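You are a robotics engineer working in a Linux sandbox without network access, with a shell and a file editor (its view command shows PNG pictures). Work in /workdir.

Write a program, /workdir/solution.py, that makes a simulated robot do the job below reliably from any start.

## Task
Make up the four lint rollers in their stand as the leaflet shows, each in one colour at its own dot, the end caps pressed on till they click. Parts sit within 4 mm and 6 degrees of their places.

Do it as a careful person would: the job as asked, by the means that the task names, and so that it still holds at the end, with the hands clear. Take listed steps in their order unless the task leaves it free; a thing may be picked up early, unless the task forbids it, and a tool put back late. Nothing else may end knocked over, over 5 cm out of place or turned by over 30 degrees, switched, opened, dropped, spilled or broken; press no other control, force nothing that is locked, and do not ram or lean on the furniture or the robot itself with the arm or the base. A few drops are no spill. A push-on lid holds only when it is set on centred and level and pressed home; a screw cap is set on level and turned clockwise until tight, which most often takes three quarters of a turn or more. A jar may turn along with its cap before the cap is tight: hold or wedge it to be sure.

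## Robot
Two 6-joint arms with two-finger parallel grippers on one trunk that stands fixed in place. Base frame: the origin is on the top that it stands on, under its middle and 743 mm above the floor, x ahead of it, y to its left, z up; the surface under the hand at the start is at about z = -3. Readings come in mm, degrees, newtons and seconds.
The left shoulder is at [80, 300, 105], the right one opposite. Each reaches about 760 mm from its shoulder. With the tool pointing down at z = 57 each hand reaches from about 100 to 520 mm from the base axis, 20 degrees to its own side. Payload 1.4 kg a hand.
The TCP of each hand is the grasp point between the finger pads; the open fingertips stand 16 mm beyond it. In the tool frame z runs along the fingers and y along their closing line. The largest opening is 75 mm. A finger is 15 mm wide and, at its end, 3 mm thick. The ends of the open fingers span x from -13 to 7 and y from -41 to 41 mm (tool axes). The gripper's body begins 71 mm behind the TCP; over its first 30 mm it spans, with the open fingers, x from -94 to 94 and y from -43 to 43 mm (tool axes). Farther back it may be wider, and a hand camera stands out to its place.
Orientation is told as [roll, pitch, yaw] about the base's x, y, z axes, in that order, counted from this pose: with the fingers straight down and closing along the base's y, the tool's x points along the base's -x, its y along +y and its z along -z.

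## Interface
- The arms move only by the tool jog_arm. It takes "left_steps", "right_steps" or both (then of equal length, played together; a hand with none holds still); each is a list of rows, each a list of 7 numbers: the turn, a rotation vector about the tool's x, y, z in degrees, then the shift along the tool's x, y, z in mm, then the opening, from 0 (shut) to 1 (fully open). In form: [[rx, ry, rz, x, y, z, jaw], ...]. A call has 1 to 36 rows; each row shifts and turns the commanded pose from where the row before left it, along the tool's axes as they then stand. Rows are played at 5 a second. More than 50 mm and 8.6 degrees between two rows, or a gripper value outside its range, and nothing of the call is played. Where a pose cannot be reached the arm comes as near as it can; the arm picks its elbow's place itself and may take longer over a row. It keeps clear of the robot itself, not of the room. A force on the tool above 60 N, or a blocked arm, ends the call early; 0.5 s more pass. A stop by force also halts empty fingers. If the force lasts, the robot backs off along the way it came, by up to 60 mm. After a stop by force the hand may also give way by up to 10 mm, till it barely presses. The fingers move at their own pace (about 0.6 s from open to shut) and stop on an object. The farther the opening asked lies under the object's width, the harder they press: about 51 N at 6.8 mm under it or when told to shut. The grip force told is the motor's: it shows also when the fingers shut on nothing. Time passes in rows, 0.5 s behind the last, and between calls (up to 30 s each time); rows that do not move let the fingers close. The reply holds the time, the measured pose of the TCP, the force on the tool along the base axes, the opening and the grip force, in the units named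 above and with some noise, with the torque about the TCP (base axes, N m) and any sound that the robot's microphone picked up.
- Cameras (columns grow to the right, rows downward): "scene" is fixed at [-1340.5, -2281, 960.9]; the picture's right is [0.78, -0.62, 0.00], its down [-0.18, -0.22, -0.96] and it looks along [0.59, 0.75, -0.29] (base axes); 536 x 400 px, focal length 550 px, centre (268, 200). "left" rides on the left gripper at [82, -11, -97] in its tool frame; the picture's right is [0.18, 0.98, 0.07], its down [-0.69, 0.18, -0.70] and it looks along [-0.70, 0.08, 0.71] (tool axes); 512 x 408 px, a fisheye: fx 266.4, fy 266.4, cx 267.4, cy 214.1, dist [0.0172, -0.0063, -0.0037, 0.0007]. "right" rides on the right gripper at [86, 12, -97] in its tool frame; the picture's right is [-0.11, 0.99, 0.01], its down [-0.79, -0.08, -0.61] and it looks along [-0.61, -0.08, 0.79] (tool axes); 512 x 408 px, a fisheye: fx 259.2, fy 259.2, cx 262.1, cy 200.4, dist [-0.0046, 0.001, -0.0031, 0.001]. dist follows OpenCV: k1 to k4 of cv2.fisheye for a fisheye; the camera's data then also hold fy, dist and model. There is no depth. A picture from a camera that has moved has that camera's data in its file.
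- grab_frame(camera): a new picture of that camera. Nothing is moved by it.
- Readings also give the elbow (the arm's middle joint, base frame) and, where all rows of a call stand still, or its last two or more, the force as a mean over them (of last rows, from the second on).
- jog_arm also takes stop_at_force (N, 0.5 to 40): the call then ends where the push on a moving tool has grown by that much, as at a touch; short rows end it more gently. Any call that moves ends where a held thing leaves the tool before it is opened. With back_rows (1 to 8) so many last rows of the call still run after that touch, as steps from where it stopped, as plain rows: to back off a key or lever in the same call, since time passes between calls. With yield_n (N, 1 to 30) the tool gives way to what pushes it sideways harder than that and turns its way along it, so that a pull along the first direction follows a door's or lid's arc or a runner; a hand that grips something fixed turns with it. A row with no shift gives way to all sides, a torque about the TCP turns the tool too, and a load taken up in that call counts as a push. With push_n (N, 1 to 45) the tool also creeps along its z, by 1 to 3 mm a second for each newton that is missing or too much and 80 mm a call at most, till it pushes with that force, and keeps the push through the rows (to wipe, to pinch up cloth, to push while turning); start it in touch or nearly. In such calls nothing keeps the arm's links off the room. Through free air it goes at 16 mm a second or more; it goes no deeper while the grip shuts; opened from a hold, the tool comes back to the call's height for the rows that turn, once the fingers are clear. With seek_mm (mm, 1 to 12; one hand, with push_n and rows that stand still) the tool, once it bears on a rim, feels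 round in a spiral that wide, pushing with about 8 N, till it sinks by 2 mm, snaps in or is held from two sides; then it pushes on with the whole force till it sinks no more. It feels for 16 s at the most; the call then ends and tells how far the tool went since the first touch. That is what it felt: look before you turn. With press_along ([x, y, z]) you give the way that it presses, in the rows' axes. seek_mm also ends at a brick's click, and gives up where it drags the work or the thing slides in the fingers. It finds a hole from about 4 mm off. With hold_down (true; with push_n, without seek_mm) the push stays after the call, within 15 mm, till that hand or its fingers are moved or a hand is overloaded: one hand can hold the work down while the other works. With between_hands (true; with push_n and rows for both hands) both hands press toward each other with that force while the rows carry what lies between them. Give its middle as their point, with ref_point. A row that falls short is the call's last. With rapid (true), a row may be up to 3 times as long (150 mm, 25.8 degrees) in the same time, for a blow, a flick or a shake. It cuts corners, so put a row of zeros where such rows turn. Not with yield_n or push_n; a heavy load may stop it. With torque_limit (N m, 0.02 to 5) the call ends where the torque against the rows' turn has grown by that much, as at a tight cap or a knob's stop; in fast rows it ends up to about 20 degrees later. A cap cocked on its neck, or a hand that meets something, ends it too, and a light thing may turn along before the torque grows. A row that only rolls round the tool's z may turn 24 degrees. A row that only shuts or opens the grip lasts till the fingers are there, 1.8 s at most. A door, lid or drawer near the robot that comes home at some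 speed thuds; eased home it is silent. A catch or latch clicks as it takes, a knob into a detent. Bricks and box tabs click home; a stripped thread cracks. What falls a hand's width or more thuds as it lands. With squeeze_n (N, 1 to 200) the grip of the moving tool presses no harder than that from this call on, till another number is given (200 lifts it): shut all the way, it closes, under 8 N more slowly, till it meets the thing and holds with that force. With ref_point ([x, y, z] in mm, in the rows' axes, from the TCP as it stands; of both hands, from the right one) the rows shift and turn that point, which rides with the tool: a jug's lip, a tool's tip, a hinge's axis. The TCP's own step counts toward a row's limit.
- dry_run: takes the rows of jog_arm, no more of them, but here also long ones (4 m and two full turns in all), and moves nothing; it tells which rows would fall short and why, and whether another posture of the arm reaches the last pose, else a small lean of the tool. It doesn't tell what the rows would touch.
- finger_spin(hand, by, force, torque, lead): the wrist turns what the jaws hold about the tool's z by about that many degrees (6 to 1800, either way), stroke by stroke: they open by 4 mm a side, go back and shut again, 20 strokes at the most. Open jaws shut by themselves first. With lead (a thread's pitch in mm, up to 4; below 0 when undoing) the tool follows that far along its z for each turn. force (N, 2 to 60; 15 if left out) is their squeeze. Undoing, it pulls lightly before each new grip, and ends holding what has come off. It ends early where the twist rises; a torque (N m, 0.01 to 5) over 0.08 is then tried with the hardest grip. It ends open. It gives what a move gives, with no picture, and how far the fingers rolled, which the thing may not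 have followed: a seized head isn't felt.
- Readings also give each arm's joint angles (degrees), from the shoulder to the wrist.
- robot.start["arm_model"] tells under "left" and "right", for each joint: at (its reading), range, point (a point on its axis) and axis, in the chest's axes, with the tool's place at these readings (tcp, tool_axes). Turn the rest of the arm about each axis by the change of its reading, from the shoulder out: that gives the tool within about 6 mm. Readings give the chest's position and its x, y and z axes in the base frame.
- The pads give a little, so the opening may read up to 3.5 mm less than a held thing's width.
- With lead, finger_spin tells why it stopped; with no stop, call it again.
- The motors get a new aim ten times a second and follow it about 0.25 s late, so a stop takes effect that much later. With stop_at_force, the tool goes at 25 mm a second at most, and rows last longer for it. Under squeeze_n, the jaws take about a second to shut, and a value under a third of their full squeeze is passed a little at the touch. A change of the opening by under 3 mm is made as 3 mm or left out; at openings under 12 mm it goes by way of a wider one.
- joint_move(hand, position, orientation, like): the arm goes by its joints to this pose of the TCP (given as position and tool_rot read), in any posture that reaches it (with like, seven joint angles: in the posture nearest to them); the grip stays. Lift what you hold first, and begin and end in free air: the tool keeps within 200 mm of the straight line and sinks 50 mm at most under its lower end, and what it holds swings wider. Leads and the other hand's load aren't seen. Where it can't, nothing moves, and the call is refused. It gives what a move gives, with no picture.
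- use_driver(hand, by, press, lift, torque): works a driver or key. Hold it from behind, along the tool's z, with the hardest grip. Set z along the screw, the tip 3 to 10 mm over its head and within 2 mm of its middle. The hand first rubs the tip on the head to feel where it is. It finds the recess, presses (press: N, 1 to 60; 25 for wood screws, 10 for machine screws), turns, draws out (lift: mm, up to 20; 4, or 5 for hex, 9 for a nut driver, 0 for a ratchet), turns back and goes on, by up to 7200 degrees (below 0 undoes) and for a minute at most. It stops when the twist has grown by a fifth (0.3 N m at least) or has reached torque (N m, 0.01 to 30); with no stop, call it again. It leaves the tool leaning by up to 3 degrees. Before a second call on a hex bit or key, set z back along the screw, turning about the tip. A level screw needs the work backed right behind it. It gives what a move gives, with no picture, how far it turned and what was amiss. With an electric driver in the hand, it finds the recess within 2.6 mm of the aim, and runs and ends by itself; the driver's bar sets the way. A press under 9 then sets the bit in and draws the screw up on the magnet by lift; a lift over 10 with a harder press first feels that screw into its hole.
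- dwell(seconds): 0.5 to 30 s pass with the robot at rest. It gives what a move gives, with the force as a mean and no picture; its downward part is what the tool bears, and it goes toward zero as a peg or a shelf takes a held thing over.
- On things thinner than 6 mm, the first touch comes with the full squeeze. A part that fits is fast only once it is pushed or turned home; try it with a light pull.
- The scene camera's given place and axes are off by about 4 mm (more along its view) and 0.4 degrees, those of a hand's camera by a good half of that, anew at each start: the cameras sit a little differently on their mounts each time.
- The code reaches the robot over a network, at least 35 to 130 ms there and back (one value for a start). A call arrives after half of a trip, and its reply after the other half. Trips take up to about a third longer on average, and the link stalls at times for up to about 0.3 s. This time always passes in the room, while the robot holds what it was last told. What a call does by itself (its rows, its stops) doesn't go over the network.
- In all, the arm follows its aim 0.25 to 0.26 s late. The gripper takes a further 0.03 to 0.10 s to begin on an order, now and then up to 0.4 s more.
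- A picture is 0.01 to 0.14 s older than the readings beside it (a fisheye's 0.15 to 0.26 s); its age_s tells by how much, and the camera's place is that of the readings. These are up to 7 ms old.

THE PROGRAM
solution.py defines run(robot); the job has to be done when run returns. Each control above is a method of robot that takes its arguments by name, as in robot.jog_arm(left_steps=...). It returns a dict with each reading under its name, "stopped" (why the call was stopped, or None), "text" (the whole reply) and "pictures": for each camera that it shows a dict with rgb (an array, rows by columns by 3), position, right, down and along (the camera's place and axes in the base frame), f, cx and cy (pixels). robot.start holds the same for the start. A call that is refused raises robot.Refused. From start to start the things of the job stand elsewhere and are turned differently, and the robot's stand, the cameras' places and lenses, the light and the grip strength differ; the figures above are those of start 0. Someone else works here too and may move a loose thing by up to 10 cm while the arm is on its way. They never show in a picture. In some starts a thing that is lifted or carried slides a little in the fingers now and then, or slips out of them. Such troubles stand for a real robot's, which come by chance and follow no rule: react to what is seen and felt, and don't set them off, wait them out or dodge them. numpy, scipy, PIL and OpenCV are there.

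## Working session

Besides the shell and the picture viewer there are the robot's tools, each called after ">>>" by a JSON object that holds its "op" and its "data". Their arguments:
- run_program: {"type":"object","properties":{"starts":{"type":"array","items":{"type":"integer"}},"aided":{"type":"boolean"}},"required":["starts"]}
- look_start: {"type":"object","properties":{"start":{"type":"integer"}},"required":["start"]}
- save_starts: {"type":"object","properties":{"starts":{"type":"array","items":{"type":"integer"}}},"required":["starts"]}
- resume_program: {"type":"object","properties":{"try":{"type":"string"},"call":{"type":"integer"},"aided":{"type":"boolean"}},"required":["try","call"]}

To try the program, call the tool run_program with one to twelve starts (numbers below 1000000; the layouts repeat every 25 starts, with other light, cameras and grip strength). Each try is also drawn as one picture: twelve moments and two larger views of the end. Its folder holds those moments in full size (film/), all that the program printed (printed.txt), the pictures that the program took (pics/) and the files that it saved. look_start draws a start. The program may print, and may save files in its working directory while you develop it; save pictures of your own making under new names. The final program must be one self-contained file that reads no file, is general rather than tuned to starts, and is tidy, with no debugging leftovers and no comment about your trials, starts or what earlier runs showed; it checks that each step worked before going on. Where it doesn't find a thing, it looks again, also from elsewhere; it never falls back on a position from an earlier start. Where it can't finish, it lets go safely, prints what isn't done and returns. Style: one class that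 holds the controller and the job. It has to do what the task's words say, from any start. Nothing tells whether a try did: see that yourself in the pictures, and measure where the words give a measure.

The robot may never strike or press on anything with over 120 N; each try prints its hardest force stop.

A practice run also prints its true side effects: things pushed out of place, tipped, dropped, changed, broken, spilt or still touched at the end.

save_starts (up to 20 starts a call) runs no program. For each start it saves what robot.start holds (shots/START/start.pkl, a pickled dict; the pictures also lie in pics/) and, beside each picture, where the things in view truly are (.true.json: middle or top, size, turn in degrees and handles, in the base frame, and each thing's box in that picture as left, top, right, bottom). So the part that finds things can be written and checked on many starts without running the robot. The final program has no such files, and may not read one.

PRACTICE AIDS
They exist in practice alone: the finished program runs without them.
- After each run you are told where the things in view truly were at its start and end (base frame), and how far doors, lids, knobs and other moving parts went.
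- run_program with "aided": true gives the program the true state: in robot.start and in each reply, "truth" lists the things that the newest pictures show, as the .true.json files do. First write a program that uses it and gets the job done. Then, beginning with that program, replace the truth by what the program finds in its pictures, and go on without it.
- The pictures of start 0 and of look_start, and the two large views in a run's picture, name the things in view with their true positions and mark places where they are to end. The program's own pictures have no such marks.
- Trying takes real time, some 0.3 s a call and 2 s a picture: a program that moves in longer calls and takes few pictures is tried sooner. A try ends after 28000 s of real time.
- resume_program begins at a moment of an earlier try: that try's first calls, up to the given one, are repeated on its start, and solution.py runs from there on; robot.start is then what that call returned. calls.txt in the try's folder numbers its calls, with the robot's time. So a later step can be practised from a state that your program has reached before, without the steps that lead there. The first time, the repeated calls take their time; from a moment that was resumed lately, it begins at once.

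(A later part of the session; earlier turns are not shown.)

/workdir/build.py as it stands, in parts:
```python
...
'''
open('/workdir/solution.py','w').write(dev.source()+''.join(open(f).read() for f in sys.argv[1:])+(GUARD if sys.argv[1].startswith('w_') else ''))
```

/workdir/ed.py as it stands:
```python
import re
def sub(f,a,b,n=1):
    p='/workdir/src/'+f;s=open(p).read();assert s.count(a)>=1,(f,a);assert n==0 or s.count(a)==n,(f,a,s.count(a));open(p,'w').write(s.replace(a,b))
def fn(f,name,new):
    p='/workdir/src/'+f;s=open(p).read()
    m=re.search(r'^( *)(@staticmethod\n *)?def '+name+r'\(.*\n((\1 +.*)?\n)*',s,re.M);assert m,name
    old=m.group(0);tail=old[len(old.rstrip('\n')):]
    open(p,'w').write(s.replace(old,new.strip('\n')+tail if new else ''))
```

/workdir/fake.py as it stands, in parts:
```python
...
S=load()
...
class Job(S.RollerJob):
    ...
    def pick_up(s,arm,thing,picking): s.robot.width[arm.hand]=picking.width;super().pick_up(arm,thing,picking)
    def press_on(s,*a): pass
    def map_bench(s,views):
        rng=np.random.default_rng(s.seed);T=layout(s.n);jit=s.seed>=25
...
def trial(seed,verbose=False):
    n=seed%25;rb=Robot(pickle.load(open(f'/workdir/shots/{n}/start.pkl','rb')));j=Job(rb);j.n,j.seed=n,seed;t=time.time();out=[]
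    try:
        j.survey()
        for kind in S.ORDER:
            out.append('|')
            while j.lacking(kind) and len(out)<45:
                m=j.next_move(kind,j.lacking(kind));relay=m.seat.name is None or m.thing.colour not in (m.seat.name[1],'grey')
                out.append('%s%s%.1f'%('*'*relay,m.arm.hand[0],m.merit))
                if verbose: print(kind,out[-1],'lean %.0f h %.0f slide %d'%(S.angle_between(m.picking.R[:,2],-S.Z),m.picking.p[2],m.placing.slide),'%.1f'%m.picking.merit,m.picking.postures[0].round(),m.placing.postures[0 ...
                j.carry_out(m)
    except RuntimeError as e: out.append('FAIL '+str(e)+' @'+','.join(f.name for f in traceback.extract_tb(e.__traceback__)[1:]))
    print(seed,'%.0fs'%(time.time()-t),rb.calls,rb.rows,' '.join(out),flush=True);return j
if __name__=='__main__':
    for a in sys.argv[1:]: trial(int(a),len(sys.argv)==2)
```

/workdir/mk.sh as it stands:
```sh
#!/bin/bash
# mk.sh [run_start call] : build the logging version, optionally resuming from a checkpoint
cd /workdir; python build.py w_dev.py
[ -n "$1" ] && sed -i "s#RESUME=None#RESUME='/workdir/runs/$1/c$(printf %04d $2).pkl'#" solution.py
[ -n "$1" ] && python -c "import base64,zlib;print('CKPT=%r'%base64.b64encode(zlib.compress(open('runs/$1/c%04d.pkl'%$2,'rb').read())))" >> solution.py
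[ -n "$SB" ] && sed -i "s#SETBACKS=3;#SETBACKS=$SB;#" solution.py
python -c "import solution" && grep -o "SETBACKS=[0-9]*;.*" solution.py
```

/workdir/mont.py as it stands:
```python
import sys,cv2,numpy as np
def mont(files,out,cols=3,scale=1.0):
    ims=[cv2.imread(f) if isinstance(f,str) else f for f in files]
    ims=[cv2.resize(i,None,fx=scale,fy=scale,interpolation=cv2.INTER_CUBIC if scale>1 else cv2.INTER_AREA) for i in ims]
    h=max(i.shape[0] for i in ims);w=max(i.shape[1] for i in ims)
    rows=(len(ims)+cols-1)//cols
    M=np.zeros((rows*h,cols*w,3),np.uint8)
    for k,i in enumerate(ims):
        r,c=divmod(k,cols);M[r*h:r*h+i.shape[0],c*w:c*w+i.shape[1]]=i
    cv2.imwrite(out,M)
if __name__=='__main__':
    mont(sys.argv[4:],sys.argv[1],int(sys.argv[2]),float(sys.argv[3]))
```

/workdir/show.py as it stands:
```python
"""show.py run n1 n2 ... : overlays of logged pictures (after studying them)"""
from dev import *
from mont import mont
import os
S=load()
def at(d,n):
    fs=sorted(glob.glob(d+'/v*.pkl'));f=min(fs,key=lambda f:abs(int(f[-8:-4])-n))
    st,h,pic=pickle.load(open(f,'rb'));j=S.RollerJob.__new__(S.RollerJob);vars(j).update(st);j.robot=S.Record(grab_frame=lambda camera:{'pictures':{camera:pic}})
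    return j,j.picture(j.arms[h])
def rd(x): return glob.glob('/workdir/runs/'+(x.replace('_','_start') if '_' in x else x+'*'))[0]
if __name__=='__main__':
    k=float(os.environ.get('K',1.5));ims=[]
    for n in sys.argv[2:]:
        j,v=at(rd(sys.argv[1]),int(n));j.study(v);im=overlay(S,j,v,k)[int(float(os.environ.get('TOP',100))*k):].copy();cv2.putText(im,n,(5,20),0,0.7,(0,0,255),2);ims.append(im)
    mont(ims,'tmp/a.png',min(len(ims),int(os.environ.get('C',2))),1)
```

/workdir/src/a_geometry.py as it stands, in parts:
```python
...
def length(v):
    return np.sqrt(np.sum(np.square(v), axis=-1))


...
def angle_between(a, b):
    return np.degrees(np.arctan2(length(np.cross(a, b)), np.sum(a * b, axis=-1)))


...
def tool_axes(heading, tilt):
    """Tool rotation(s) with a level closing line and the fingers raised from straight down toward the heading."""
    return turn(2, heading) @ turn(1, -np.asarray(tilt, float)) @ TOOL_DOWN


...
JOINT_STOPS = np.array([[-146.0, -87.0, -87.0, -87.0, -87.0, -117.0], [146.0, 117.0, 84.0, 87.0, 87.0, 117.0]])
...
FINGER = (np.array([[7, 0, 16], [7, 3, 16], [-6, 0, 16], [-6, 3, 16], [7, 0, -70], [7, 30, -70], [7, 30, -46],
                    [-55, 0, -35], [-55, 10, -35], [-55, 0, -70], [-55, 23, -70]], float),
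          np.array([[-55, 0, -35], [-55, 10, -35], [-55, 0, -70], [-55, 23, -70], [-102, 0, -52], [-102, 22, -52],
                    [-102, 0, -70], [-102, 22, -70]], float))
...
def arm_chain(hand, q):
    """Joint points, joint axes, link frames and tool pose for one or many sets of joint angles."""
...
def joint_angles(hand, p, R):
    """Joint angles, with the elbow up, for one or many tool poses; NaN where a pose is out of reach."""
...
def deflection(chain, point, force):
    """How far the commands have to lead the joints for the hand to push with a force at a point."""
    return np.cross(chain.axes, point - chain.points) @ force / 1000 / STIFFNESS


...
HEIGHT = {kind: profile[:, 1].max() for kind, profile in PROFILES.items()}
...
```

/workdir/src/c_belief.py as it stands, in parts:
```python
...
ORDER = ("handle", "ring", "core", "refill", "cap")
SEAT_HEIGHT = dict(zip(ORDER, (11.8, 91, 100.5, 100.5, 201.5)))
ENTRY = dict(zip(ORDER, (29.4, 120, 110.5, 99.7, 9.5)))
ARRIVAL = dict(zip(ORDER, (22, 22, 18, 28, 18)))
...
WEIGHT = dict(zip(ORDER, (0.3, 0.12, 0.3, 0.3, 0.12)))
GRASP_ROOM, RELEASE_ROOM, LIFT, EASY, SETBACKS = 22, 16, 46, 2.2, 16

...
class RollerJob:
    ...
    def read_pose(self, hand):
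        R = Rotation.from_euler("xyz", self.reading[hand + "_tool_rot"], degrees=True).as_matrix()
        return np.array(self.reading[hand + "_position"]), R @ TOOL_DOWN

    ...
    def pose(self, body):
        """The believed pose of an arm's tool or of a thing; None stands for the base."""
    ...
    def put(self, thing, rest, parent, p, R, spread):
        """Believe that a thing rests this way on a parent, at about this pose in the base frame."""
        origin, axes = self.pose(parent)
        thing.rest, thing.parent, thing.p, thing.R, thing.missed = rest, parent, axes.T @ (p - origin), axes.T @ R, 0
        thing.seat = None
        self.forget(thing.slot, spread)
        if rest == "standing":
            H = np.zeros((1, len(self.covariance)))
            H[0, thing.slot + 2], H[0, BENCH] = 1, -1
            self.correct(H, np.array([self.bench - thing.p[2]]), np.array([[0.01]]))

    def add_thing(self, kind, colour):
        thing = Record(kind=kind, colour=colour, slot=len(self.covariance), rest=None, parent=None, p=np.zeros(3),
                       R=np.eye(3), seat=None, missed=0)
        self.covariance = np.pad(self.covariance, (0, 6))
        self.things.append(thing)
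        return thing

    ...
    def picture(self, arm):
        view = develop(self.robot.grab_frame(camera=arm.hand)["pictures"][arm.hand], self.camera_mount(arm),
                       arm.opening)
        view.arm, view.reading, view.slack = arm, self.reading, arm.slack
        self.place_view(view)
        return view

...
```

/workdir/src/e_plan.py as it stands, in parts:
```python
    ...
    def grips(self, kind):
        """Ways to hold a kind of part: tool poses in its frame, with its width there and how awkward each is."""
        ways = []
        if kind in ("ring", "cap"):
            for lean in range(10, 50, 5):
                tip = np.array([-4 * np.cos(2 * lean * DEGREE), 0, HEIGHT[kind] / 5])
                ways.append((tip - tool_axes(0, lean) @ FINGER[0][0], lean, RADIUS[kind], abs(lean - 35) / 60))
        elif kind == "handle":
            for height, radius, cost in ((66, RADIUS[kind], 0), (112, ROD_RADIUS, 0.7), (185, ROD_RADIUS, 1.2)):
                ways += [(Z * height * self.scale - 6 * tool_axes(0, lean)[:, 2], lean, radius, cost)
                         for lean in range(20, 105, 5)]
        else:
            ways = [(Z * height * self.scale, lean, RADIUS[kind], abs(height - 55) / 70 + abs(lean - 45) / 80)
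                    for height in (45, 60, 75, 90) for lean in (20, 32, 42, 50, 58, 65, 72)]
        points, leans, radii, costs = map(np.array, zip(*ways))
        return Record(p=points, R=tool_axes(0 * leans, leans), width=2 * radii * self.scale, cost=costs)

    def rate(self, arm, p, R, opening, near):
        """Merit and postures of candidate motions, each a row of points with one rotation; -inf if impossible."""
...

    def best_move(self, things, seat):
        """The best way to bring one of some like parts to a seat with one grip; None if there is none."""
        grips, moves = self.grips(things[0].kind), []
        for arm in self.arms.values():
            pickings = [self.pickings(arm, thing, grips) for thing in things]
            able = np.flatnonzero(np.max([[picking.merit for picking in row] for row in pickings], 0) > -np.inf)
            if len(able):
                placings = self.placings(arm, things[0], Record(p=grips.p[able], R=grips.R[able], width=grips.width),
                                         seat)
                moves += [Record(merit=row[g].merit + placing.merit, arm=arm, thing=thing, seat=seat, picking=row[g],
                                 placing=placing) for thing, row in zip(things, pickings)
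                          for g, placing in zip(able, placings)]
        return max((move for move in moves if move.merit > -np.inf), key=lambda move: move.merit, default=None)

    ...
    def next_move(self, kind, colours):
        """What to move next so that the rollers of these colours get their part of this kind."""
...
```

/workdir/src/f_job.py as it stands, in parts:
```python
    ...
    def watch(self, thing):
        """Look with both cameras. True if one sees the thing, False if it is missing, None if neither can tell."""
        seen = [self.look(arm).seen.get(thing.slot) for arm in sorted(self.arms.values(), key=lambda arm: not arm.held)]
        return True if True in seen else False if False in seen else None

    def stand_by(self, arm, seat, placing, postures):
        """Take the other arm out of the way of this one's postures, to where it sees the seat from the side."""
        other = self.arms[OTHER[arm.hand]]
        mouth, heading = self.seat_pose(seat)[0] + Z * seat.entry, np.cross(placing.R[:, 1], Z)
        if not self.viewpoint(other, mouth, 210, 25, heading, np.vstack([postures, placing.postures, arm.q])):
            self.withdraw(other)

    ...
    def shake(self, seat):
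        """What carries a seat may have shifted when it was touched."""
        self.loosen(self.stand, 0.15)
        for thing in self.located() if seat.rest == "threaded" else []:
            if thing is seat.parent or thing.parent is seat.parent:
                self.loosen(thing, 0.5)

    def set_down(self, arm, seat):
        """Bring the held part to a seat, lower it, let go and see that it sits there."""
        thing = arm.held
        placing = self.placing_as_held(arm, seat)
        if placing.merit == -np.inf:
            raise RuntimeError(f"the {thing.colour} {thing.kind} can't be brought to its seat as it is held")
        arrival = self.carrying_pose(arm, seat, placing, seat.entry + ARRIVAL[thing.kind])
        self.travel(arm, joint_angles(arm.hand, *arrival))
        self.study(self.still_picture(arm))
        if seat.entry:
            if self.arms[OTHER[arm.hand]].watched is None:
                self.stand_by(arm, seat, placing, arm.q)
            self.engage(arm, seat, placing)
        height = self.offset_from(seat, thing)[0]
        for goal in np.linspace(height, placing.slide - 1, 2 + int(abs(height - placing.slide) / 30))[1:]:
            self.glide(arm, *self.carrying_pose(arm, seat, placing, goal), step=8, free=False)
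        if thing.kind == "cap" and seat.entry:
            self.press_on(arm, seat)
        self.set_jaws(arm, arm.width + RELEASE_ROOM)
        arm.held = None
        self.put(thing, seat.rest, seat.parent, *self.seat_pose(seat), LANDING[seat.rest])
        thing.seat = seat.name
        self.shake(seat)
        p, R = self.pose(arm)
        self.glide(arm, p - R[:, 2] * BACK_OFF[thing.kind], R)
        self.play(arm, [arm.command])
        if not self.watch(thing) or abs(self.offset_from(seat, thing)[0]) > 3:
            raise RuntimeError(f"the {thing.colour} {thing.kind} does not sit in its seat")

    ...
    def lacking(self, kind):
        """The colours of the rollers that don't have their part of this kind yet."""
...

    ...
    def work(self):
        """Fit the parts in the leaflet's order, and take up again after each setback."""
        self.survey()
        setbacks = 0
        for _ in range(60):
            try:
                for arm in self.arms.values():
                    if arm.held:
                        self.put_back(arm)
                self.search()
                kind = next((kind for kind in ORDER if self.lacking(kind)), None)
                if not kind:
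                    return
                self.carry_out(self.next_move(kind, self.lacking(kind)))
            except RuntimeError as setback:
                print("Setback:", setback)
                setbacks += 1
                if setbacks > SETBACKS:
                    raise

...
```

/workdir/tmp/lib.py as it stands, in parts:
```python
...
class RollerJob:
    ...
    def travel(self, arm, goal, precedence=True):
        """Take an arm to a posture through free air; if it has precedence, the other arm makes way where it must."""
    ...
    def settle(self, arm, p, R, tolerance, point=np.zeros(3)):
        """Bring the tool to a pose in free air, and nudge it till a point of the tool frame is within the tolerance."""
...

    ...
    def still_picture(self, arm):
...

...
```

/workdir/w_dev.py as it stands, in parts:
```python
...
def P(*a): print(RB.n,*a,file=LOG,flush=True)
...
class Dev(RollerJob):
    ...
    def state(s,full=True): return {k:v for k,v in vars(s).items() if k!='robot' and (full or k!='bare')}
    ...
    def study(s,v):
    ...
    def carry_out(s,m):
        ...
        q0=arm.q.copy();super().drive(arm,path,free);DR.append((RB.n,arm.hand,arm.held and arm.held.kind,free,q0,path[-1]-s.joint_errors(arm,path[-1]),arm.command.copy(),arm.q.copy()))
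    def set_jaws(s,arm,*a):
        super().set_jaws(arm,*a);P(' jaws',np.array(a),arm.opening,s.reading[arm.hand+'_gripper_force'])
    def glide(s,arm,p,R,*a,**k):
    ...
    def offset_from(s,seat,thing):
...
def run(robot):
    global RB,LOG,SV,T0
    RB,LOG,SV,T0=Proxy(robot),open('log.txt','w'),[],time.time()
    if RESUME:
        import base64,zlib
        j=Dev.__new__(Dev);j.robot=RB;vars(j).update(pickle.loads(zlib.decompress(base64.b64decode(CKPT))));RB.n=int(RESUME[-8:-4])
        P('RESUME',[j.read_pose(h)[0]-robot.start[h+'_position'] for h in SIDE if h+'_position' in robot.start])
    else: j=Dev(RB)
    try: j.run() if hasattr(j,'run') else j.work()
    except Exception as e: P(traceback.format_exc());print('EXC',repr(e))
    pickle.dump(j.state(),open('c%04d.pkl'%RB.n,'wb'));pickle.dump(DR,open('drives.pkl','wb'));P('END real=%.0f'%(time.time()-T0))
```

View /workdir/tmp/a.png

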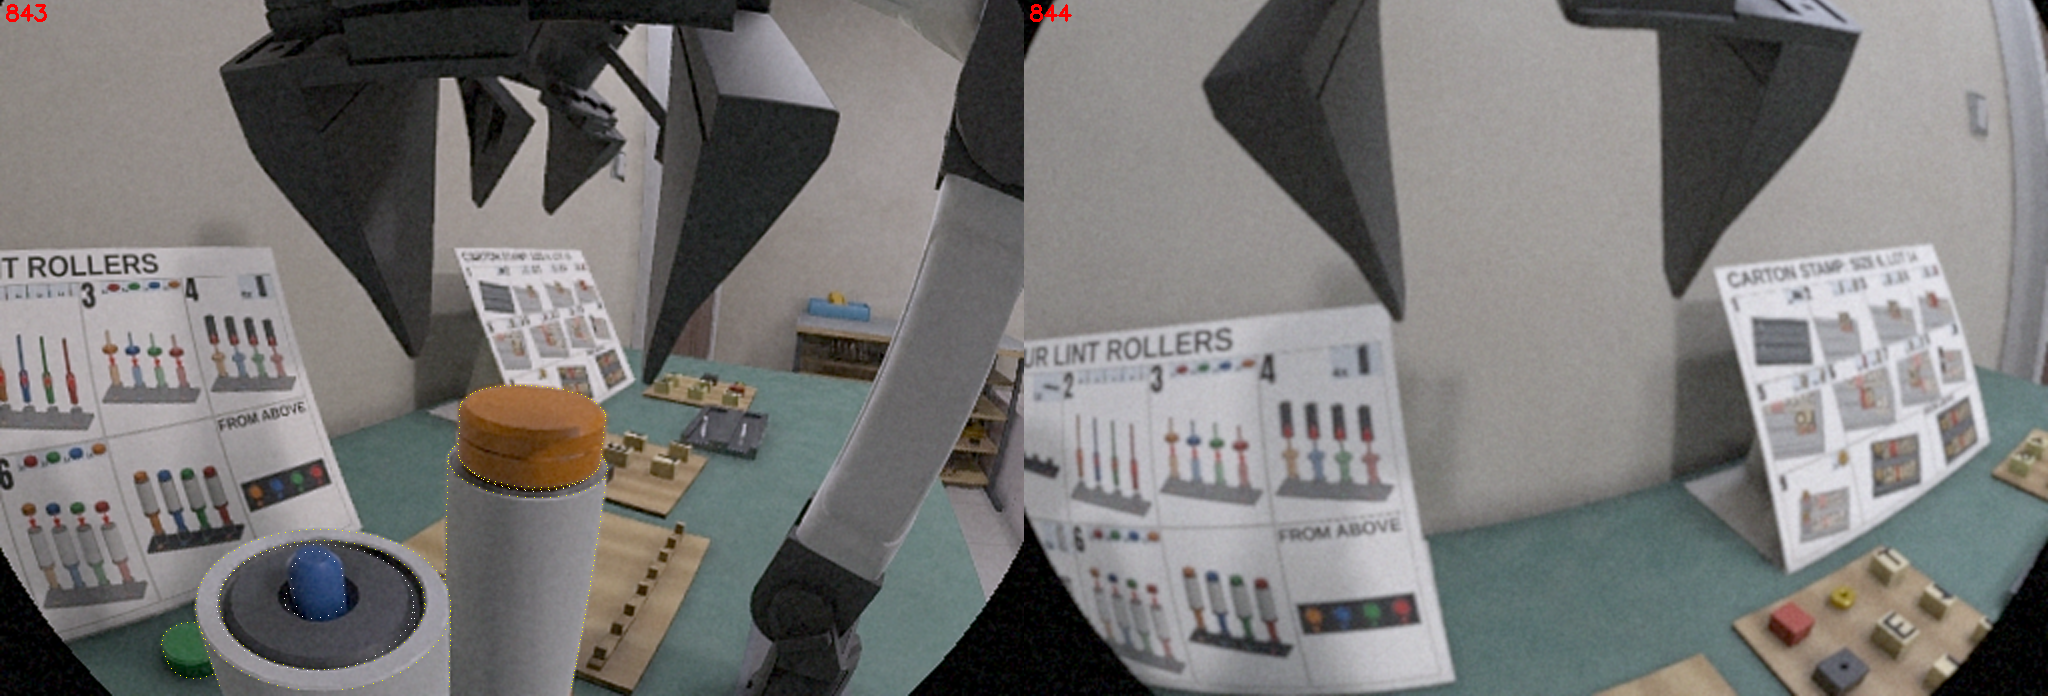

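View /workdir/runs/019_start1/film.png

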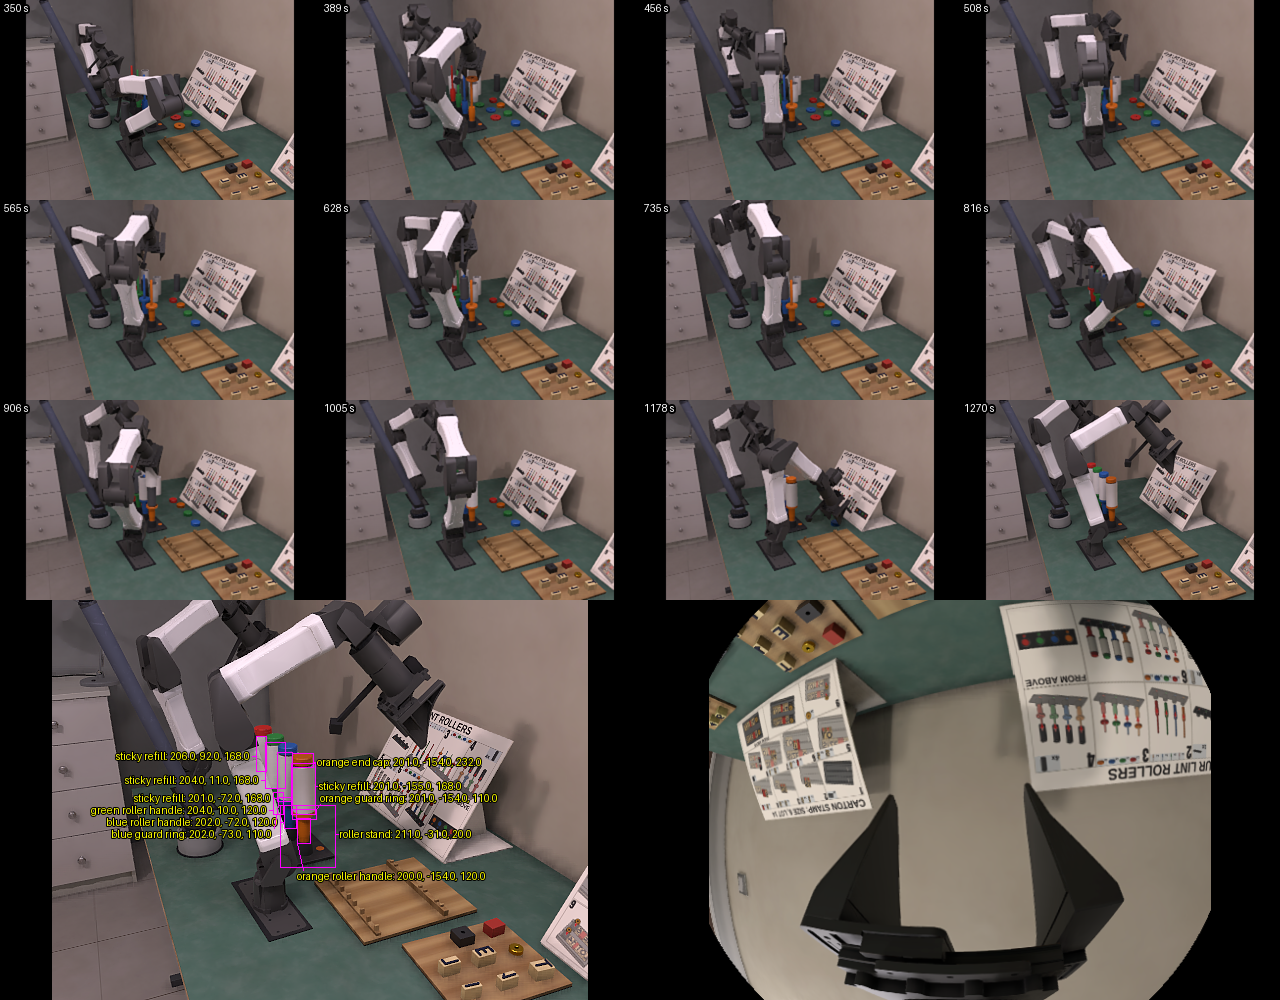

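```bash
cd /workdir && export OMP_NUM_THREADS=1 && head -2 runs/019_start1/calls.txt; tail -1 runs/019_start1/calls.txt; python - <<'EOF'
from ed import *
sub('f_job.py','''        if thing.kind == "cap" and seat.entry:
            self.press_on(arm, seat)
''','')
sub('f_job.py','abs(self.offset_from(seat, thing)[0]) > 3:','abs(self.offset_from(seat, thing)[0]) > 3.5:')
fn('f_job.py','press_on','''
    def push_down(self, arm):
        """Push straight down with the fingertips, harder and harder till there is a click; True if there was one."""
        def fingertips():
            p, R = self.read_pose(arm.hand)
            return p + R @ FINGERTIPS

        spot, chain, rest = fingertips(), arm_chain(arm.hand, arm.q), arm.command
        steering, commands, clicked = np.zeros(3), [rest], False
        for force in PUSHES:
            commands.append(rest + deflection(chain, spot, steering - Z * force))
            self.play(arm, np.linspace(*commands[-2:], 3)[1:])
            clicked = "click" in self.reading["text"].lower()
            drift = (fingertips() - spot) * [1, 1, 0]
            if clicked or length(drift) > 14:
                break
            steering -= 0.25 * drift
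        self.play(arm, commands[::-1])
        return clicked

    def press_on(self, cap):
        """Press a cap home with the shut fingertips on its middle."""
        def over_cap(height):
            p, R = self.pose(cap)
            return p + R[:, 2] * HEIGHT["cap"] * self.scale + Z * height - pressing.R @ FINGERTIPS, pressing.R

        seat = self.seat(*cap.seat)
        arm, pressing = self.best_pressing(cap)
        self.stand_by(arm, seat, pressing, arm.q)
        arm.jaw = 0
        self.travel(arm, joint_angles(arm.hand, *over_cap(28)))
        self.study(self.still_picture(arm))
        self.glide(arm, *over_cap(10))
        self.play(arm, [arm.command])
        if not self.watch(cap):
            raise RuntimeError(f"the {cap.colour} cap is not on its roller")
        self.settle(arm, *over_cap(4), 1.0, FINGERTIPS)
        self.glide(arm, *over_cap(-3), free=False)
        cap.home = self.push_down(arm)
        self.glide(arm, *over_cap(28), free=False)
        self.shake(seat)
        self.covariance[cap.slot + 2, cap.slot + 2] += 9
        self.play(arm, [arm.command])
        self.watch(cap)
        self.offset_from(seat, cap)
        if not cap.home:
            raise RuntimeError(f"the {cap.colour} cap did not click")
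''')
sub('f_job.py','''                if not kind:
                    return
                self.carry_out(self.next_move(kind, self.lacking(kind)))
''','''                loose = [thing for thing in self.things if thing.kind == "cap" and thing.seat and not thing.home]
                if loose:
                    self.press_on(loose[0])
                elif kind:
                    self.carry_out(self.next_move(kind, self.lacking(kind)))
                else:
                    return
''')
sub('e_plan.py','''    def best_move(self''','''    def best_pressing(self, cap):
        """The arm and the way to press on a cap that load the wrist least and leave its joints room to push."""
        top = self.pose(cap)[0] + Z * HEIGHT["cap"] * self.scale
        R = tool_axes(*np.mgrid[0:360:5, 10:50:2].reshape(2, -1))
        motions = (top - R @ FINGERTIPS)[:, None] + np.outer([0, 28], Z)
        near = [thing.slot for thing in self.things if thing is cap.parent or thing.parent is cap.parent]
        ways = []
        for arm in self.arms.values():
            merit, q = self.rate(arm, motions, R, 0, near)
            for i in np.flatnonzero(merit > -np.inf):
                lead = deflection(arm_chain(arm.hand, q[i, 0]), top, -Z * 30)
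                lack = max(q[i, 0, 3] + lead[3] - JOINT_STOPS[1, 3], 0)
                ways.append((merit[i] - length(lead) / 8 - lack / 3, arm, Record(R=R[i], postures=q[i])))
        if not ways:
            raise RuntimeError(f"neither arm can press on the {cap.colour} cap")
        return max(ways, key=lambda way: way[0])[1:]

    def best_move(self''')
sub('a_geometry.py','''PALM = ''','''FINGERTIPS = FINGER[0][0]
PALM = ''')
sub('e_plan.py','FINGER[0][0]','FINGERTIPS')
sub('c_belief.py','''GRASP_ROOM, RELEASE''','''PUSHES = np.arange(3, 52, 3.0)
GRASP_ROOM, RELEASE''')
sub('c_belief.py','''        thing.seat = None
        self.forget''','''        thing.seat, thing.home = None, False
        self.forget''')
sub('c_belief.py','seat=None, missed=0)','seat=None, home=False, missed=0)')
sub('c_belief.py','100.5, 100.5, 201.5)','101.5, 101.3, 205.2)')
sub('c_belief.py','110.5, 99.7, 9.5)','109.5, 99.9, 5.8)')
s=open('w_dev.py').read()
s=s.replace("    def set_jaws(s","""    def push_down(s,arm):
        s.pushing=True;r=super().push_down(arm);s.pushing=False;return r
    def press_on(s,cap):
        pickle.dump(s.state(),open('c%04d.pkl'%RB.n,'wb'));P('PRESS',cap.colour)
        try: super().press_on(cap)
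        except RuntimeError as e: P('SETBACK',e,[f.name for f in traceback.extract_tb(e.__traceback__)]);raise
    def play(s,arm,*a,**k):
        super().play(arm,*a,**k)
        if getattr(s,'pushing',0): p,R=s.read_pose(arm.hand);P('   push',(p+R@FINGERTIPS).round(1),s.reading[arm.hand+'_contact_force'],(arm.command-arm.q).round(1),arm.command[3].round())
    def set_jaws(s""").replace("        P('RESUME'","        for t in j.things: vars(t).setdefault('home',False)\n        P('RESUME'")
open('w_dev.py','w').write(s)
s=open('fake.py').read().replace("    def press_on(s,*a): pass\n","").replace("                j.carry_out(m)\n","""                j.carry_out(m)
                if kind=='cap' and m.thing.seat:
                    if verbose: a,w=j.best_pressing(m.thing);print('press',a.hand,w.postures[0].round(),S.angle_between(w.R[:,2],-S.Z).round(),S.deflection(S.arm_chain(a.hand,w.postures[0]),j.pose(m.thing)[0],-30*S.Z))
                    j.press_on(m.thing)
""");open('fake.py','w').write(s)
EOF
timeout 200 python fake.py 1 | tail -10; SB=1 ./mk.sh 019_start1 964
```

```text
1 0.8 s joint_move
2 2.2 s jog_arm
964 1269.7 s jog_arm
cap l4.2 lean 35 h 20 slide 0 2.0 [-84. -29.  65.  20.  -8. -12.] [-57. -22.  11.  66.  -4.  -5.]
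press left [-56. -19.   5.  70.  -1.  -1.] 34.0 [ 0.    5.08  6.97 17.36  0.16 -0.  ]
cap l4.5 lean 40 h 20 slide 0 2.2 [-12.  -7.  54.   3.  -1.  -2.] [-73.  20. -28.  58.  -1.  -2.]
press left [-72.  22. -34.  62.   2.   2.] 40.0 [ 0.    9.69  7.58 21.58 -0.49  0.  ]
cap l4.6 lean 35 h 20 slide 0 2.3 [ 17. -20.  60.  15.   4.   5.] [-65.  -8.   1.  62.  -2.  -3.]
press left [-64.  -2. -10.  72.   1.   1.] 30.0 [ 0.    6.54  6.69 14.43 -0.16  0.  ]
cap *l2.6 lean 10 h 20 slide 0 1.3 [ 35. -34.  62.  53.  -4. -25.] [-20.   9.  29.  42.  -0.  -0.]
cap l4.6 lean 35 h 20 slide 0 2.3 [-20. -13.  56.  12.  -0.  -0.] [-69.   7. -15.  62.   1.   2.]
press right [ 58. -15.   2.  71.  -1.  -2.] 32.0 [ 0.    5.36  6.82 15.9   0.27 -0.  ]
1 29s 677 3146 | r3.6 r3.6 r3.2 r3.1 | r3.1 l3.2 r3.2 l3.5 | r4.1 l4.1 r4.0 r3.9 | l4.2 l4.1 r4.2 l4.4 | l4.2 l4.5 l4.6 *l2.6 l4.6
SETBACKS=1;RESUME='/workdir/runs/019_start1/c0964.pkl'
```

>>> {"op": "resume_program", "data": {"try": "019_start1", "call": 964, "aided": true}}

```text
start 1: the program ran to its end; ended at 1355 s after 66 calls; force stops 0; side effects: none; picture: runs/020_start1/film.png
truly, at the start (base frame, mm): roller stand middle [211.0, -31.0, 20.0], turned 89.0 degrees; orange roller handle middle [286.0, -417.0, 25.0], turned -92.0 degrees; orange guard ring middle [316.0, -201.0, 4.0], turned -111.0 degrees; roller core middle [529.0, 203.0, 51.0], turned 5.0 degrees; sticky refill middle [341.0, 130.0, 51.0], turned 90.0 degrees; blue roller handle middle [291.0, -307.0, 25.0], turned -92.0 degrees; blue guard ring middle [363.0, -31.0, 4.0], turned -93.0 degrees; roller core middle [150.0, 241.0, 51.0], turned -60.0 degrees; sticky refill middle [277.0, 287.0, 51.0], turned 62.0 degrees; green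 roller handle middle [283.0, -470.0, 25.0], turned -92.0 degrees; green guard ring middle [339.0, 53.0, 4.0], turned -103.0 degrees; roller core middle [322.0, 214.0, 51.0], turned -91.0 degrees; sticky refill middle [391.0, 368.0, 51.0], turned -40.0 degrees; red roller handle middle [288.0, -362.0, 25.0], turned -92.0 degrees; red guard ring middle [343.0, -118.0, 4.0], turned -30.0 degrees; roller core middle [109.0, -55.0, 51.0], turned 135.0 degrees
truly, at the end (base frame, mm): roller stand middle [211.0, -31.0, 20.0], turned 89.0 degrees; orange roller handle middle [200.0, -154.0, 120.0], turned -38.0 degrees; orange guard ring middle [201.0, -154.0, 110.0], turned -74.0 degrees; roller core middle [202.0, -72.0, 168.0], turned -105.0 degrees; sticky refill middle [201.0, -72.0, 168.0], turned 49.0 degrees; blue roller handle middle [202.0, -72.0, 120.0], turned -46.0 degrees; blue guard ring middle [202.0, -73.0, 110.0], turned -145.0 degrees; sticky refill middle [201.0, -155.0, 168.0], turned 60.0 degrees; green roller handle middle [204.0, 10.0, 120.0], turned -31.0 degrees; green guard ring middle [204.0, 10.0, 110.0], turned -106.0 degrees; sticky refill middle [204.0, 11.0, 168.0], turned -123.0 degrees; red roller handle middle [205.0, 92.0, 120.0], turned -9.0 degrees; red guard ring middle [204.0, 92.0, 110.0], turned -2.0 degrees; roller core middle [204.0, 11.0, 168.0], turned 143.0 degrees; sticky refill middle [205.0, 92.0, 168.0], turned 159.0 degrees; orange end cap middle [201.0, -154.0, 232.0], turned 59.0 degrees
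Setback: stopped in row 2 (right hand): the arm was blocked (hand on something outside); the commanded pose is now the measured one
Setback: stopped in row 2 (right hand): the arm was blocked (hand on something outside); the commanded pose is now the measured one
Stopped: stopped in row 2 (right hand): the arm was blocked (hand on something outside); the commanded pose is now the measured one
```

```bash
cd /workdir; grep -E 'RESUME|MOVE|SETB|placed|!!|END|Error|push|PRESS|over' runs/020*/log.txt | cut -c1-170 | sed 's/  */ /g' | head -90
```

```text
964 RESUME [array([ 0. , 0.1, -0.1]), array([0.1, 0.1, 0.1])]
964 PRESS red
975 push [198.5 95.3 244.4] [1.6, 2.9, 5.9] [0.3 0.3 1.2 1.7 0.4 0.2] 66.0
976 push [199.2 94.5 243.8] [0.9, 1.2, 6.6] [0.3 1.1 1.9 3.5 0.6 0.1] 68.0
977 push [198.4 93.2 242.8] [0.0, 1.6, 10.4] [0.3 2.2 2.2 5.3 0.5 0.1] 70.0
978 push [199.1 92.4 242. ] [-0.2, 0.0, 10.2] [0.4 3.1 2.9 6.6 0.6 0.1] 71.0
979 push [198.2 93.2 240.9] [0.4, 1.9, 13.2] [0.3 4.1 3.2 8. 0.4 0.1] 73.0
980 push [199.1 93.8 239.6] [0.4, -0.2, 16.4] [0.3 5. 3.5 9.8 0.5 0.1] 74.0
981 push [199. 94.3 238.7] [0.2, -1.6, 16.9] [ 0.2 5.7 4.4 11.3 0.2 0.1] 76.0
982 push [199.2 94.2 233.8] [0.1, -0.8, 19.0] [ 0.3 6.2 4.6 13.1 0.3 0.1] 77.0
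983 !! jog_arm heard: snap
983 push [199.2 94.4 231.1] [0.0, -1.4, 20.8] [ 0.3 6.8 5.4 14.7 0.3 0.1] 79.0
984 push [199.2 94.2 230.5] [-0.8, -0.1, 23.8] [ 0.3 7.5 6.2 16.4 0.3 0.1] 81.0
985 push [198.9 94.1 229.9] [-0.4, -1.2, 26.7] [ 0.3 8.4 6.8 18.1 0.2 0.1] 83.0
986 push [199. 94. 229.2] [0.7, 0.2, 32.3] [ 0.2 9.2 7.5 19.8 -0.1 0.1] 84.0
987 push [199.2 93.8 228.5] [-1.4, -1.0, 30.9] [ 0.3 10.1 8.1 21.4 -0. 0.1] 86.0
988 push [199.4 93.3 227.6] [-0.3, -2.8, 34.2] [ 0.4 10.9 8.7 22.4 -0.1 0.2] 87.0
989 push [199.4 93.9 227.1] [-0.9, -2.9, 36.8] [ 0.3 11.7 9.4 22.5 -0.4 0.2] 87.0
990 push [200.2 95.1 226.6] [0.2, -1.7, 39.9] [ 0.4 12.6 10. 22.9 -0.6 0.2] 87.0
991 !! jog_arm stopped in row 2 (right hand): the arm was blocked (hand on something outside); the commanded pose is now the measured one
992 SETBACK stopped in row 2 (right hand): the arm was blocked (hand on something outside); the commanded pose is now the measured one ['press_on', 'press_on', 'push_down
992 PRESS red
993 push [255.8 200.5 224.7] [-0.8, 1.1, -2.1] [-0.4 -0.1 0.2 -0.2 0.5 -0.1] 72.0
994 push [216.4 255.9 246.1] [1.3, -0.3, -2.0] [-0.3 -1.3 0.5 -0.7 -0.4 0.2] 84.0
995 push [205.8 289.6 292. ] [0.5, 0.5, -0.9] [ 2.1 -1.9 1.2 -2. 1.9 3.3] 82.0
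996 push [208.5 229.2 299. ] [-0.3, 0.0, 2.2] [-0.1 -1.8 2.3 -2.5 -0.3 2.5] 78.0
997 push [170.1 156.2 258.4] [-0.3, -0.5, 2.4] [-1.8 -1.2 1.9 -1.8 -1.7 -0.4] 69.0
998 push [201. 95. 269.7] [-1.9, -4.4, -3.4] [-0.1 0.8 -0.8 0.9 -0.4 0.3] 76.0
999 push [200.5 94.4 269.5] [-1.2, -2.7, -2.8] [-0.1 0.7 -0.6 0.6 -0.3 0.2] 76.0
1001 push [198.3 94. 251.4] [1.2, 5.0, 2.9] [-0.1 -1.2 0.5 -1. -0.4 0.2] 68.0
1002 push [198.7 94.3 251.6] [1.7, 3.6, 2.6] [-0. -1.2 0.5 -0.9 -0.4 0.2] 68.0
1005 push [197.6 93.6 245.7] [1.9, 4.1, 3.9] [ 0.1 -1.1 0.3 -0.9 -0.4 0.2] 66.0
1006 push [197.5 94.2 245.1] [-0.9, -1.9, -2.0] [ 0.2 1.2 -1.6 1.2 -0.3 0.2] 68.0
1007 push [197.7 94.1 245.1] [-1.6, -2.6, -3.7] [ 0.2 1.2 -1.7 1.2 0.2 0.2] 68.0
1008 push [197.9 95.9 244. ] [2.5, 3.0, 3.4] [ 0.1 -1.1 1.3 -0.9 -0.4 0.2] 64.0
1009 push [197.4 94.4 243.5] [0.8, 2.1, 6.1] [ 0.2 0.5 0.9 1.7 -0.3 0.2] 66.0
1010 push [197.4 94.6 242.5] [0.3, 0.2, 5.2] [ 0.2 1.2 1.7 3.1 -0.1 0.2] 68.0
1011 push [197.4 94.5 241.8] [1.0, 0.3, 7.9] [ 0.1 2.1 2.2 4.7 -0.1 0.1] 69.0
1012 push [197.5 94. 241. ] [-0.3, 0.7, 10.0] [0.2 3.1 2.7 6.3 0.1 0.2] 71.0
1013 push [197.7 95.2 239.9] [-0.1, -1.3, 12.5] [0.1 3.8 3.3 7.9 0. 0.1] 72.0
1014 push [197.9 96. 239. ] [0.1, 0.3, 16.5] [ 0.2 4.7 3.7 10. 0.2 0.1] 74.0
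1015 push [198.2 96.3 237.8] [0.8, -1.7, 17.9] [ 0.1 5.5 4.3 12.2 0.2 0.1] 76.0
1016 push [198.2 95.7 234.3] [0.3, -0.2, 19.4] [ 0.1 6.1 4.8 14.2 0.1 0.1] 78.0
1017 push [198.7 96. 230.9] [-0.2, -1.0, 21.1] [ 0.1 6.6 5.3 16.2 0. 0.1] 80.0
1018 push [198.4 95.5 230.3] [0.3, -1.8, 24.5] [ 0.2 7.3 6.3 18.1 -0.1 0.1] 82.0
1019 push [197.6 95. 229.6] [-0.7, -0.9, 26.1] [ 0.2 8.2 6.9 19.9 -0. 0.2] 84.0
1020 push [197.7 95. 229.1] [-0.8, -1.3, 28.5] [ 0.2 9. 7.6 21.5 -0. 0.1] 86.0
1021 push [198.3 94.3 228.7] [-0.7, -1.0, 31.8] [ 0.3 9.9 8.3 22.6 0. 0.1] 87.0
1022 push [197.8 94.6 228.1] [-0.3, -1.3, 33.4] [ 0.2 10.7 9. 22.6 -0.2 0.1] 87.0
1023 push [197.9 94.8 227.2] [0.1, -1.7, 35.1] [ 0.2 11.5 9.6 22.6 -0.3 0.2] 87.0
1024 push [198.1 95.9 226.8] [-0.6, -1.9, 38.7] [ 0.2 12.4 10.1 23.1 -0.3 0.1] 87.0
1025 !! jog_arm stopped in row 2 (right hand): the arm was blocked (hand on something outside); the commanded pose is now the measured one
1026 SETBACK stopped in row 2 (right hand): the arm was blocked (hand on something outside); the commanded pose is now the measured one ['press_on', 'press_on', 'push_dow
1027 push [184.2 187.7 247.1] [-0.1, 0.0, 0.7] [-3. -1.2 2.1 0.1 -3.6 -2.2] 72.0
1028 push [212. 284.3 253.9] [0.0, 1.0, -2.0] [-2.3 -0.3 0.5 0.4 -1. -1.4] 83.0
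1029 push [320.7 378.7 306.3] [-0.9, -1.3, -2.7] [ 1.2 -0.7 1.2 -2.2 2.8 0.4] 76.0
1030 push [ 332.1 -364.8 306.4] [1.5, 1.0, 2.5] [-0.2 -0.8 1. 0.7 -0. 0.3] 76.0
1030 END real=407
```

```bash
cd /workdir && export OMP_NUM_THREADS=1 && python - <<'EOF'
from ed import *
sub('f_job.py','''clicked = "click" in self.reading["text"].lower()''','''clicked = any(sound in self.reading["text"] for sound in ("click", "snap"))''')
sub('c_belief.py','np.arange(3, 52, 3.0)','np.arange(4, 49, 4.0)')
EOF
SB=1 ./mk.sh 019_start1 964; python - <<'EOF'
s=open('/workdir/solution.py').read()
s=s.replace("arm.command[3].round())\n","arm.command[3].round(),[t['centre'] for t in s.reading.get('truth',[]) if 'cap' in t['name']],s.reading.get('heard'));RB.n<1005 and [s.picture(x) for x in s.arms.values()]\n")
open('/workdir/solution.py','w').write(s)
EOF
python -c "import solution"
```

```text
SETBACKS=1;RESUME='/workdir/runs/019_start1/c0964.pkl'
```

>>> {"op": "resume_program", "data": {"try": "019_start1", "call": 964, "aided": true}}

```text
start 1: the program ran to its end; ended at 1402 s after 113 calls; force stops 0; side effects: none; picture: runs/021_start1/film.png
truly, at the start (base frame, mm): roller stand middle [211.0, -31.0, 20.0], turned 89.0 degrees; orange roller handle middle [286.0, -417.0, 25.0], turned -92.0 degrees; orange guard ring middle [316.0, -201.0, 4.0], turned -111.0 degrees; roller core middle [529.0, 203.0, 51.0], turned 5.0 degrees; sticky refill middle [341.0, 130.0, 51.0], turned 90.0 degrees; blue roller handle middle [291.0, -307.0, 25.0], turned -92.0 degrees; blue guard ring middle [363.0, -31.0, 4.0], turned -93.0 degrees; roller core middle [150.0, 241.0, 51.0], turned -60.0 degrees; sticky refill middle [277.0, 287.0, 51.0], turned 62.0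 degrees; green roller handle middle [283.0, -470.0, 25.0], turned -92.0 degrees; green guard ring middle [339.0, 53.0, 4.0], turned -103.0 degrees; roller core middle [322.0, 214.0, 51.0], turned -91.0 degrees; sticky refill middle [391.0, 368.0, 51.0], turned -40.0 degrees; red roller handle middle [288.0, -362.0, 25.0], turned -92.0 degrees; red guard ring middle [343.0, -118.0, 4.0], turned -30.0 degrees; roller core middle [109.0, -55.0, 51.0], turned 135.0 degrees
truly, at the end (base frame, mm): roller stand middle [211.0, -31.0, 20.0], turned 89.0 degrees; orange roller handle middle [200.0, -154.0, 120.0], turned -38.0 degrees; orange guard ring middle [201.0, -154.0, 110.0], turned -74.0 degrees; roller core middle [202.0, -72.0, 168.0], turned -105.0 degrees; sticky refill middle [201.0, -72.0, 168.0], turned 49.0 degrees; blue roller handle middle [202.0, -72.0, 120.0], turned -46.0 degrees; blue guard ring middle [202.0, -73.0, 110.0], turned -145.0 degrees; sticky refill middle [201.0, -155.0, 168.0], turned 60.0 degrees; green roller handle middle [204.0, 10.0, 120.0], turned -31.0 degrees; green guard ring middle [204.0, 10.0, 110.0], turned -106.0 degrees; sticky refill middle [204.0, 11.0, 168.0], turned -123.0 degrees; sticky refill middle [206.0, 93.0, 168.0], turned 161.0 degrees; orange end cap middle [200.0, -154.0, 231.0], turned 59.0 degrees; blue end cap middle [202.0, -72.0, 231.0], turned 46.0 degrees; green end cap middle [204.0, 10.0, 231.0], turned 143.0 degrees; red end cap middle [205.0, 93.0, 231.0], turned -150.0 degrees
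```

```bash
cd /workdir; grep -E 'SETB|placed|!!|END|Error|push|PRESS|over' runs/021*/log.txt | sed 's/  */ /g; s/\] \[[^]]*\] [0-9]*\.0/]/' | cut -c1-150 | head -70
```

```text
964 PRESS red
976 push [198.7 93.7 244.2] [1.6, 3.4, 6.8] [[201.0, -154.0, 232.0], [202.0, -72.0, 232.0], [204.0, 10.0, 232.0]] None
979 push [198.8 93.8 243.2] [1.2, 1.8, 9.5] [[201.0, -154.0, 232.0], [202.0, -72.0, 232.0], [204.0, 10.0, 232.0]] None
982 push [198.9 93.5 241.9] [1.4, -0.4, 11.2] [[201.0, -154.0, 232.0], [202.0, -72.0, 232.0], [204.0, 10.0, 232.0]] None
985 push [198.4 92.8 240.7] [0.2, 0.2, 14.5] [[201.0, -154.0, 232.0], [202.0, -72.0, 232.0], [204.0, 10.0, 232.0]] None
988 push [198.4 93.8 239.3] [-1.4, -2.0, 15.7] [[201.0, -154.0, 232.0], [202.0, -72.0, 232.0], [204.0, 10.0, 232.0]] None
991 push [198.5 93.6 234. ] [-0.3, -0.9, 19.6] [[201.0, -154.0, 232.0], [202.0, -72.0, 232.0], [204.0, 10.0, 232.0]] None
994 !! jog_arm heard: snap
994 push [199.1 93.7 231.2] [-0.2, -1.2, 22.2] [[201.0, -154.0, 232.0], [202.0, -72.0, 232.0], [204.0, 10.0, 232.0]] snap
997 push [199.9 95.5 243.9] [-0.2, -1.0, -0.1] [[201.0, -154.0, 232.0], [202.0, -72.0, 232.0], [204.0, 10.0, 232.0]] None
1003 over mouth -7.5 [ 0.38 -2.65]
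1003 PRESS orange
1015 push [ 204.3 -151.7 241.6] [0.9, -2.3, 5.3] [[200.0, -154.0, 232.0], [202.0, -72.0, 232.0]] None
1016 push [ 205.1 -151.2 240.3] [0.2, -2.3, 9.5] [[200.0, -154.0, 232.0], [202.0, -72.0, 232.0]] None
1017 push [ 204.7 -150.8 239.2] [0.0, -0.9, 9.7] [[200.0, -154.0, 232.0], [202.0, -72.0, 232.0]] None
1018 push [ 205.2 -152.1 237.4] [0.5, -1.2, 14.7] [[201.0, -157.0, 231.0], [202.0, -72.0, 232.0]] None
1019 push [ 205. -152.1 235.7] [0.5, 0.0, 15.3] [[201.0, -157.0, 231.0], [202.0, -72.0, 232.0]] None
1020 push [ 204.8 -151.8 232.1] [-0.6, 2.0, 18.0] [[201.0, -157.0, 231.0], [202.0, -72.0, 232.0]] None
1021 !! jog_arm heard: snap
1021 push [ 204.7 -151.1 227.3] [-1.1, 0.3, 21.7] [[200.0, -154.0, 230.0], [202.0, -72.0, 232.0]] snap
1022 push [ 205.1 -153.8 241.3] [-0.5, 0.9, -2.5] [[200.0, -154.0, 231.0], [202.0, -72.0, 232.0]] None
1026 over mouth -7.2 [ 0.12 -0.44]
1026 PRESS green
1038 push [207.6 10.3 239.4] [1.2, -1.8, 6.7] [] None
1039 push [207.1 11. 238.7] [0.9, -0.6, 8.1] [] None
1040 push [207.1 11.3 238. ] [0.3, -2.1, 12.2] [] None
1041 push [207.1 11.4 236.7] [0.6, -0.5, 15.6] [] None
1042 push [207.3 11.5 233.4] [0.3, 0.2, 17.8] [] None
1043 push [207.3 11.6 230.8] [-0.3, 1.2, 18.6] [] None
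1044 push [207.5 11.6 230.2] [-0.8, 0.3, 21.7] [] None
1045 !! jog_arm heard: snap
1045 push [206.6 11.6 228.9] [0.3, -0.8, 25.2] [] snap
1046 push [208.2 10.1 238.8] [-0.6, 1.1, 0.2] [] None
1050 over mouth -7.7 [-0.5 -0.37]
1050 PRESS blue
1063 push [205. -70.4 240.7] [1.2, -2.0, 6.3] [[200.0, -154.0, 231.0], [202.0, -73.0, 232.0], [204.0, 10.0, 231.0]] None
1064 push [205. -69.5 239.7] [0.0, -2.7, 8.9] [[200.0, -154.0, 231.0], [202.0, -73.0, 232.0], [204.0, 10.0, 231.0]] None
1065 push [204.7 -69. 238.8] [0.2, 0.3, 8.9] [[200.0, -154.0, 231.0], [202.0, -73.0, 232.0], [204.0, 10.0, 231.0]] None
1066 push [204. -67.8 237.5] [-0.3, 1.6, 11.5] [[200.0, -154.0, 231.0], [202.0, -73.0, 232.0], [204.0, 10.0, 231.0]] None
1067 push [204.9 -69.4 236.7] [-1.2, 1.1, 16.6] [[200.0, -154.0, 231.0], [203.0, -75.0, 231.0], [204.0, 10.0, 231.0]] None
1068 push [205.4 -70.5 231.1] [0.0, 0.9, 18.6] [[200.0, -154.0, 231.0], [203.0, -75.0, 231.0], [204.0, 10.0, 231.0]] None
1069 push [205.4 -70.1 229.8] [0.6, 0.1, 24.0] [[200.0, -154.0, 231.0], [203.0, -75.0, 231.0], [204.0, 10.0, 231.0]] None
1070 !! jog_arm heard: snap
1070 push [205.1 -69.3 228.2] [0.3, -1.6, 26.7] [[200.0, -154.0, 231.0], [203.0, -75.0, 230.0], [204.0, 10.0, 231.0]] snap
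1071 push [205.1 -70.6 240.2] [0.2, 1.9, -1.4] [[200.0, -154.0, 231.0], [202.0, -74.0, 231.0], [204.0, 10.0, 231.0]] None
1075 over mouth -7.7 [ 0.14 -0.38]
1077 END real=377
```

```bash
cd /workdir && export OMP_NUM_THREADS=1 && C=3 K=1.1 TOP=80 python show.py 021_1 977 989 995 978 990 996
```

```text
(no output)
```

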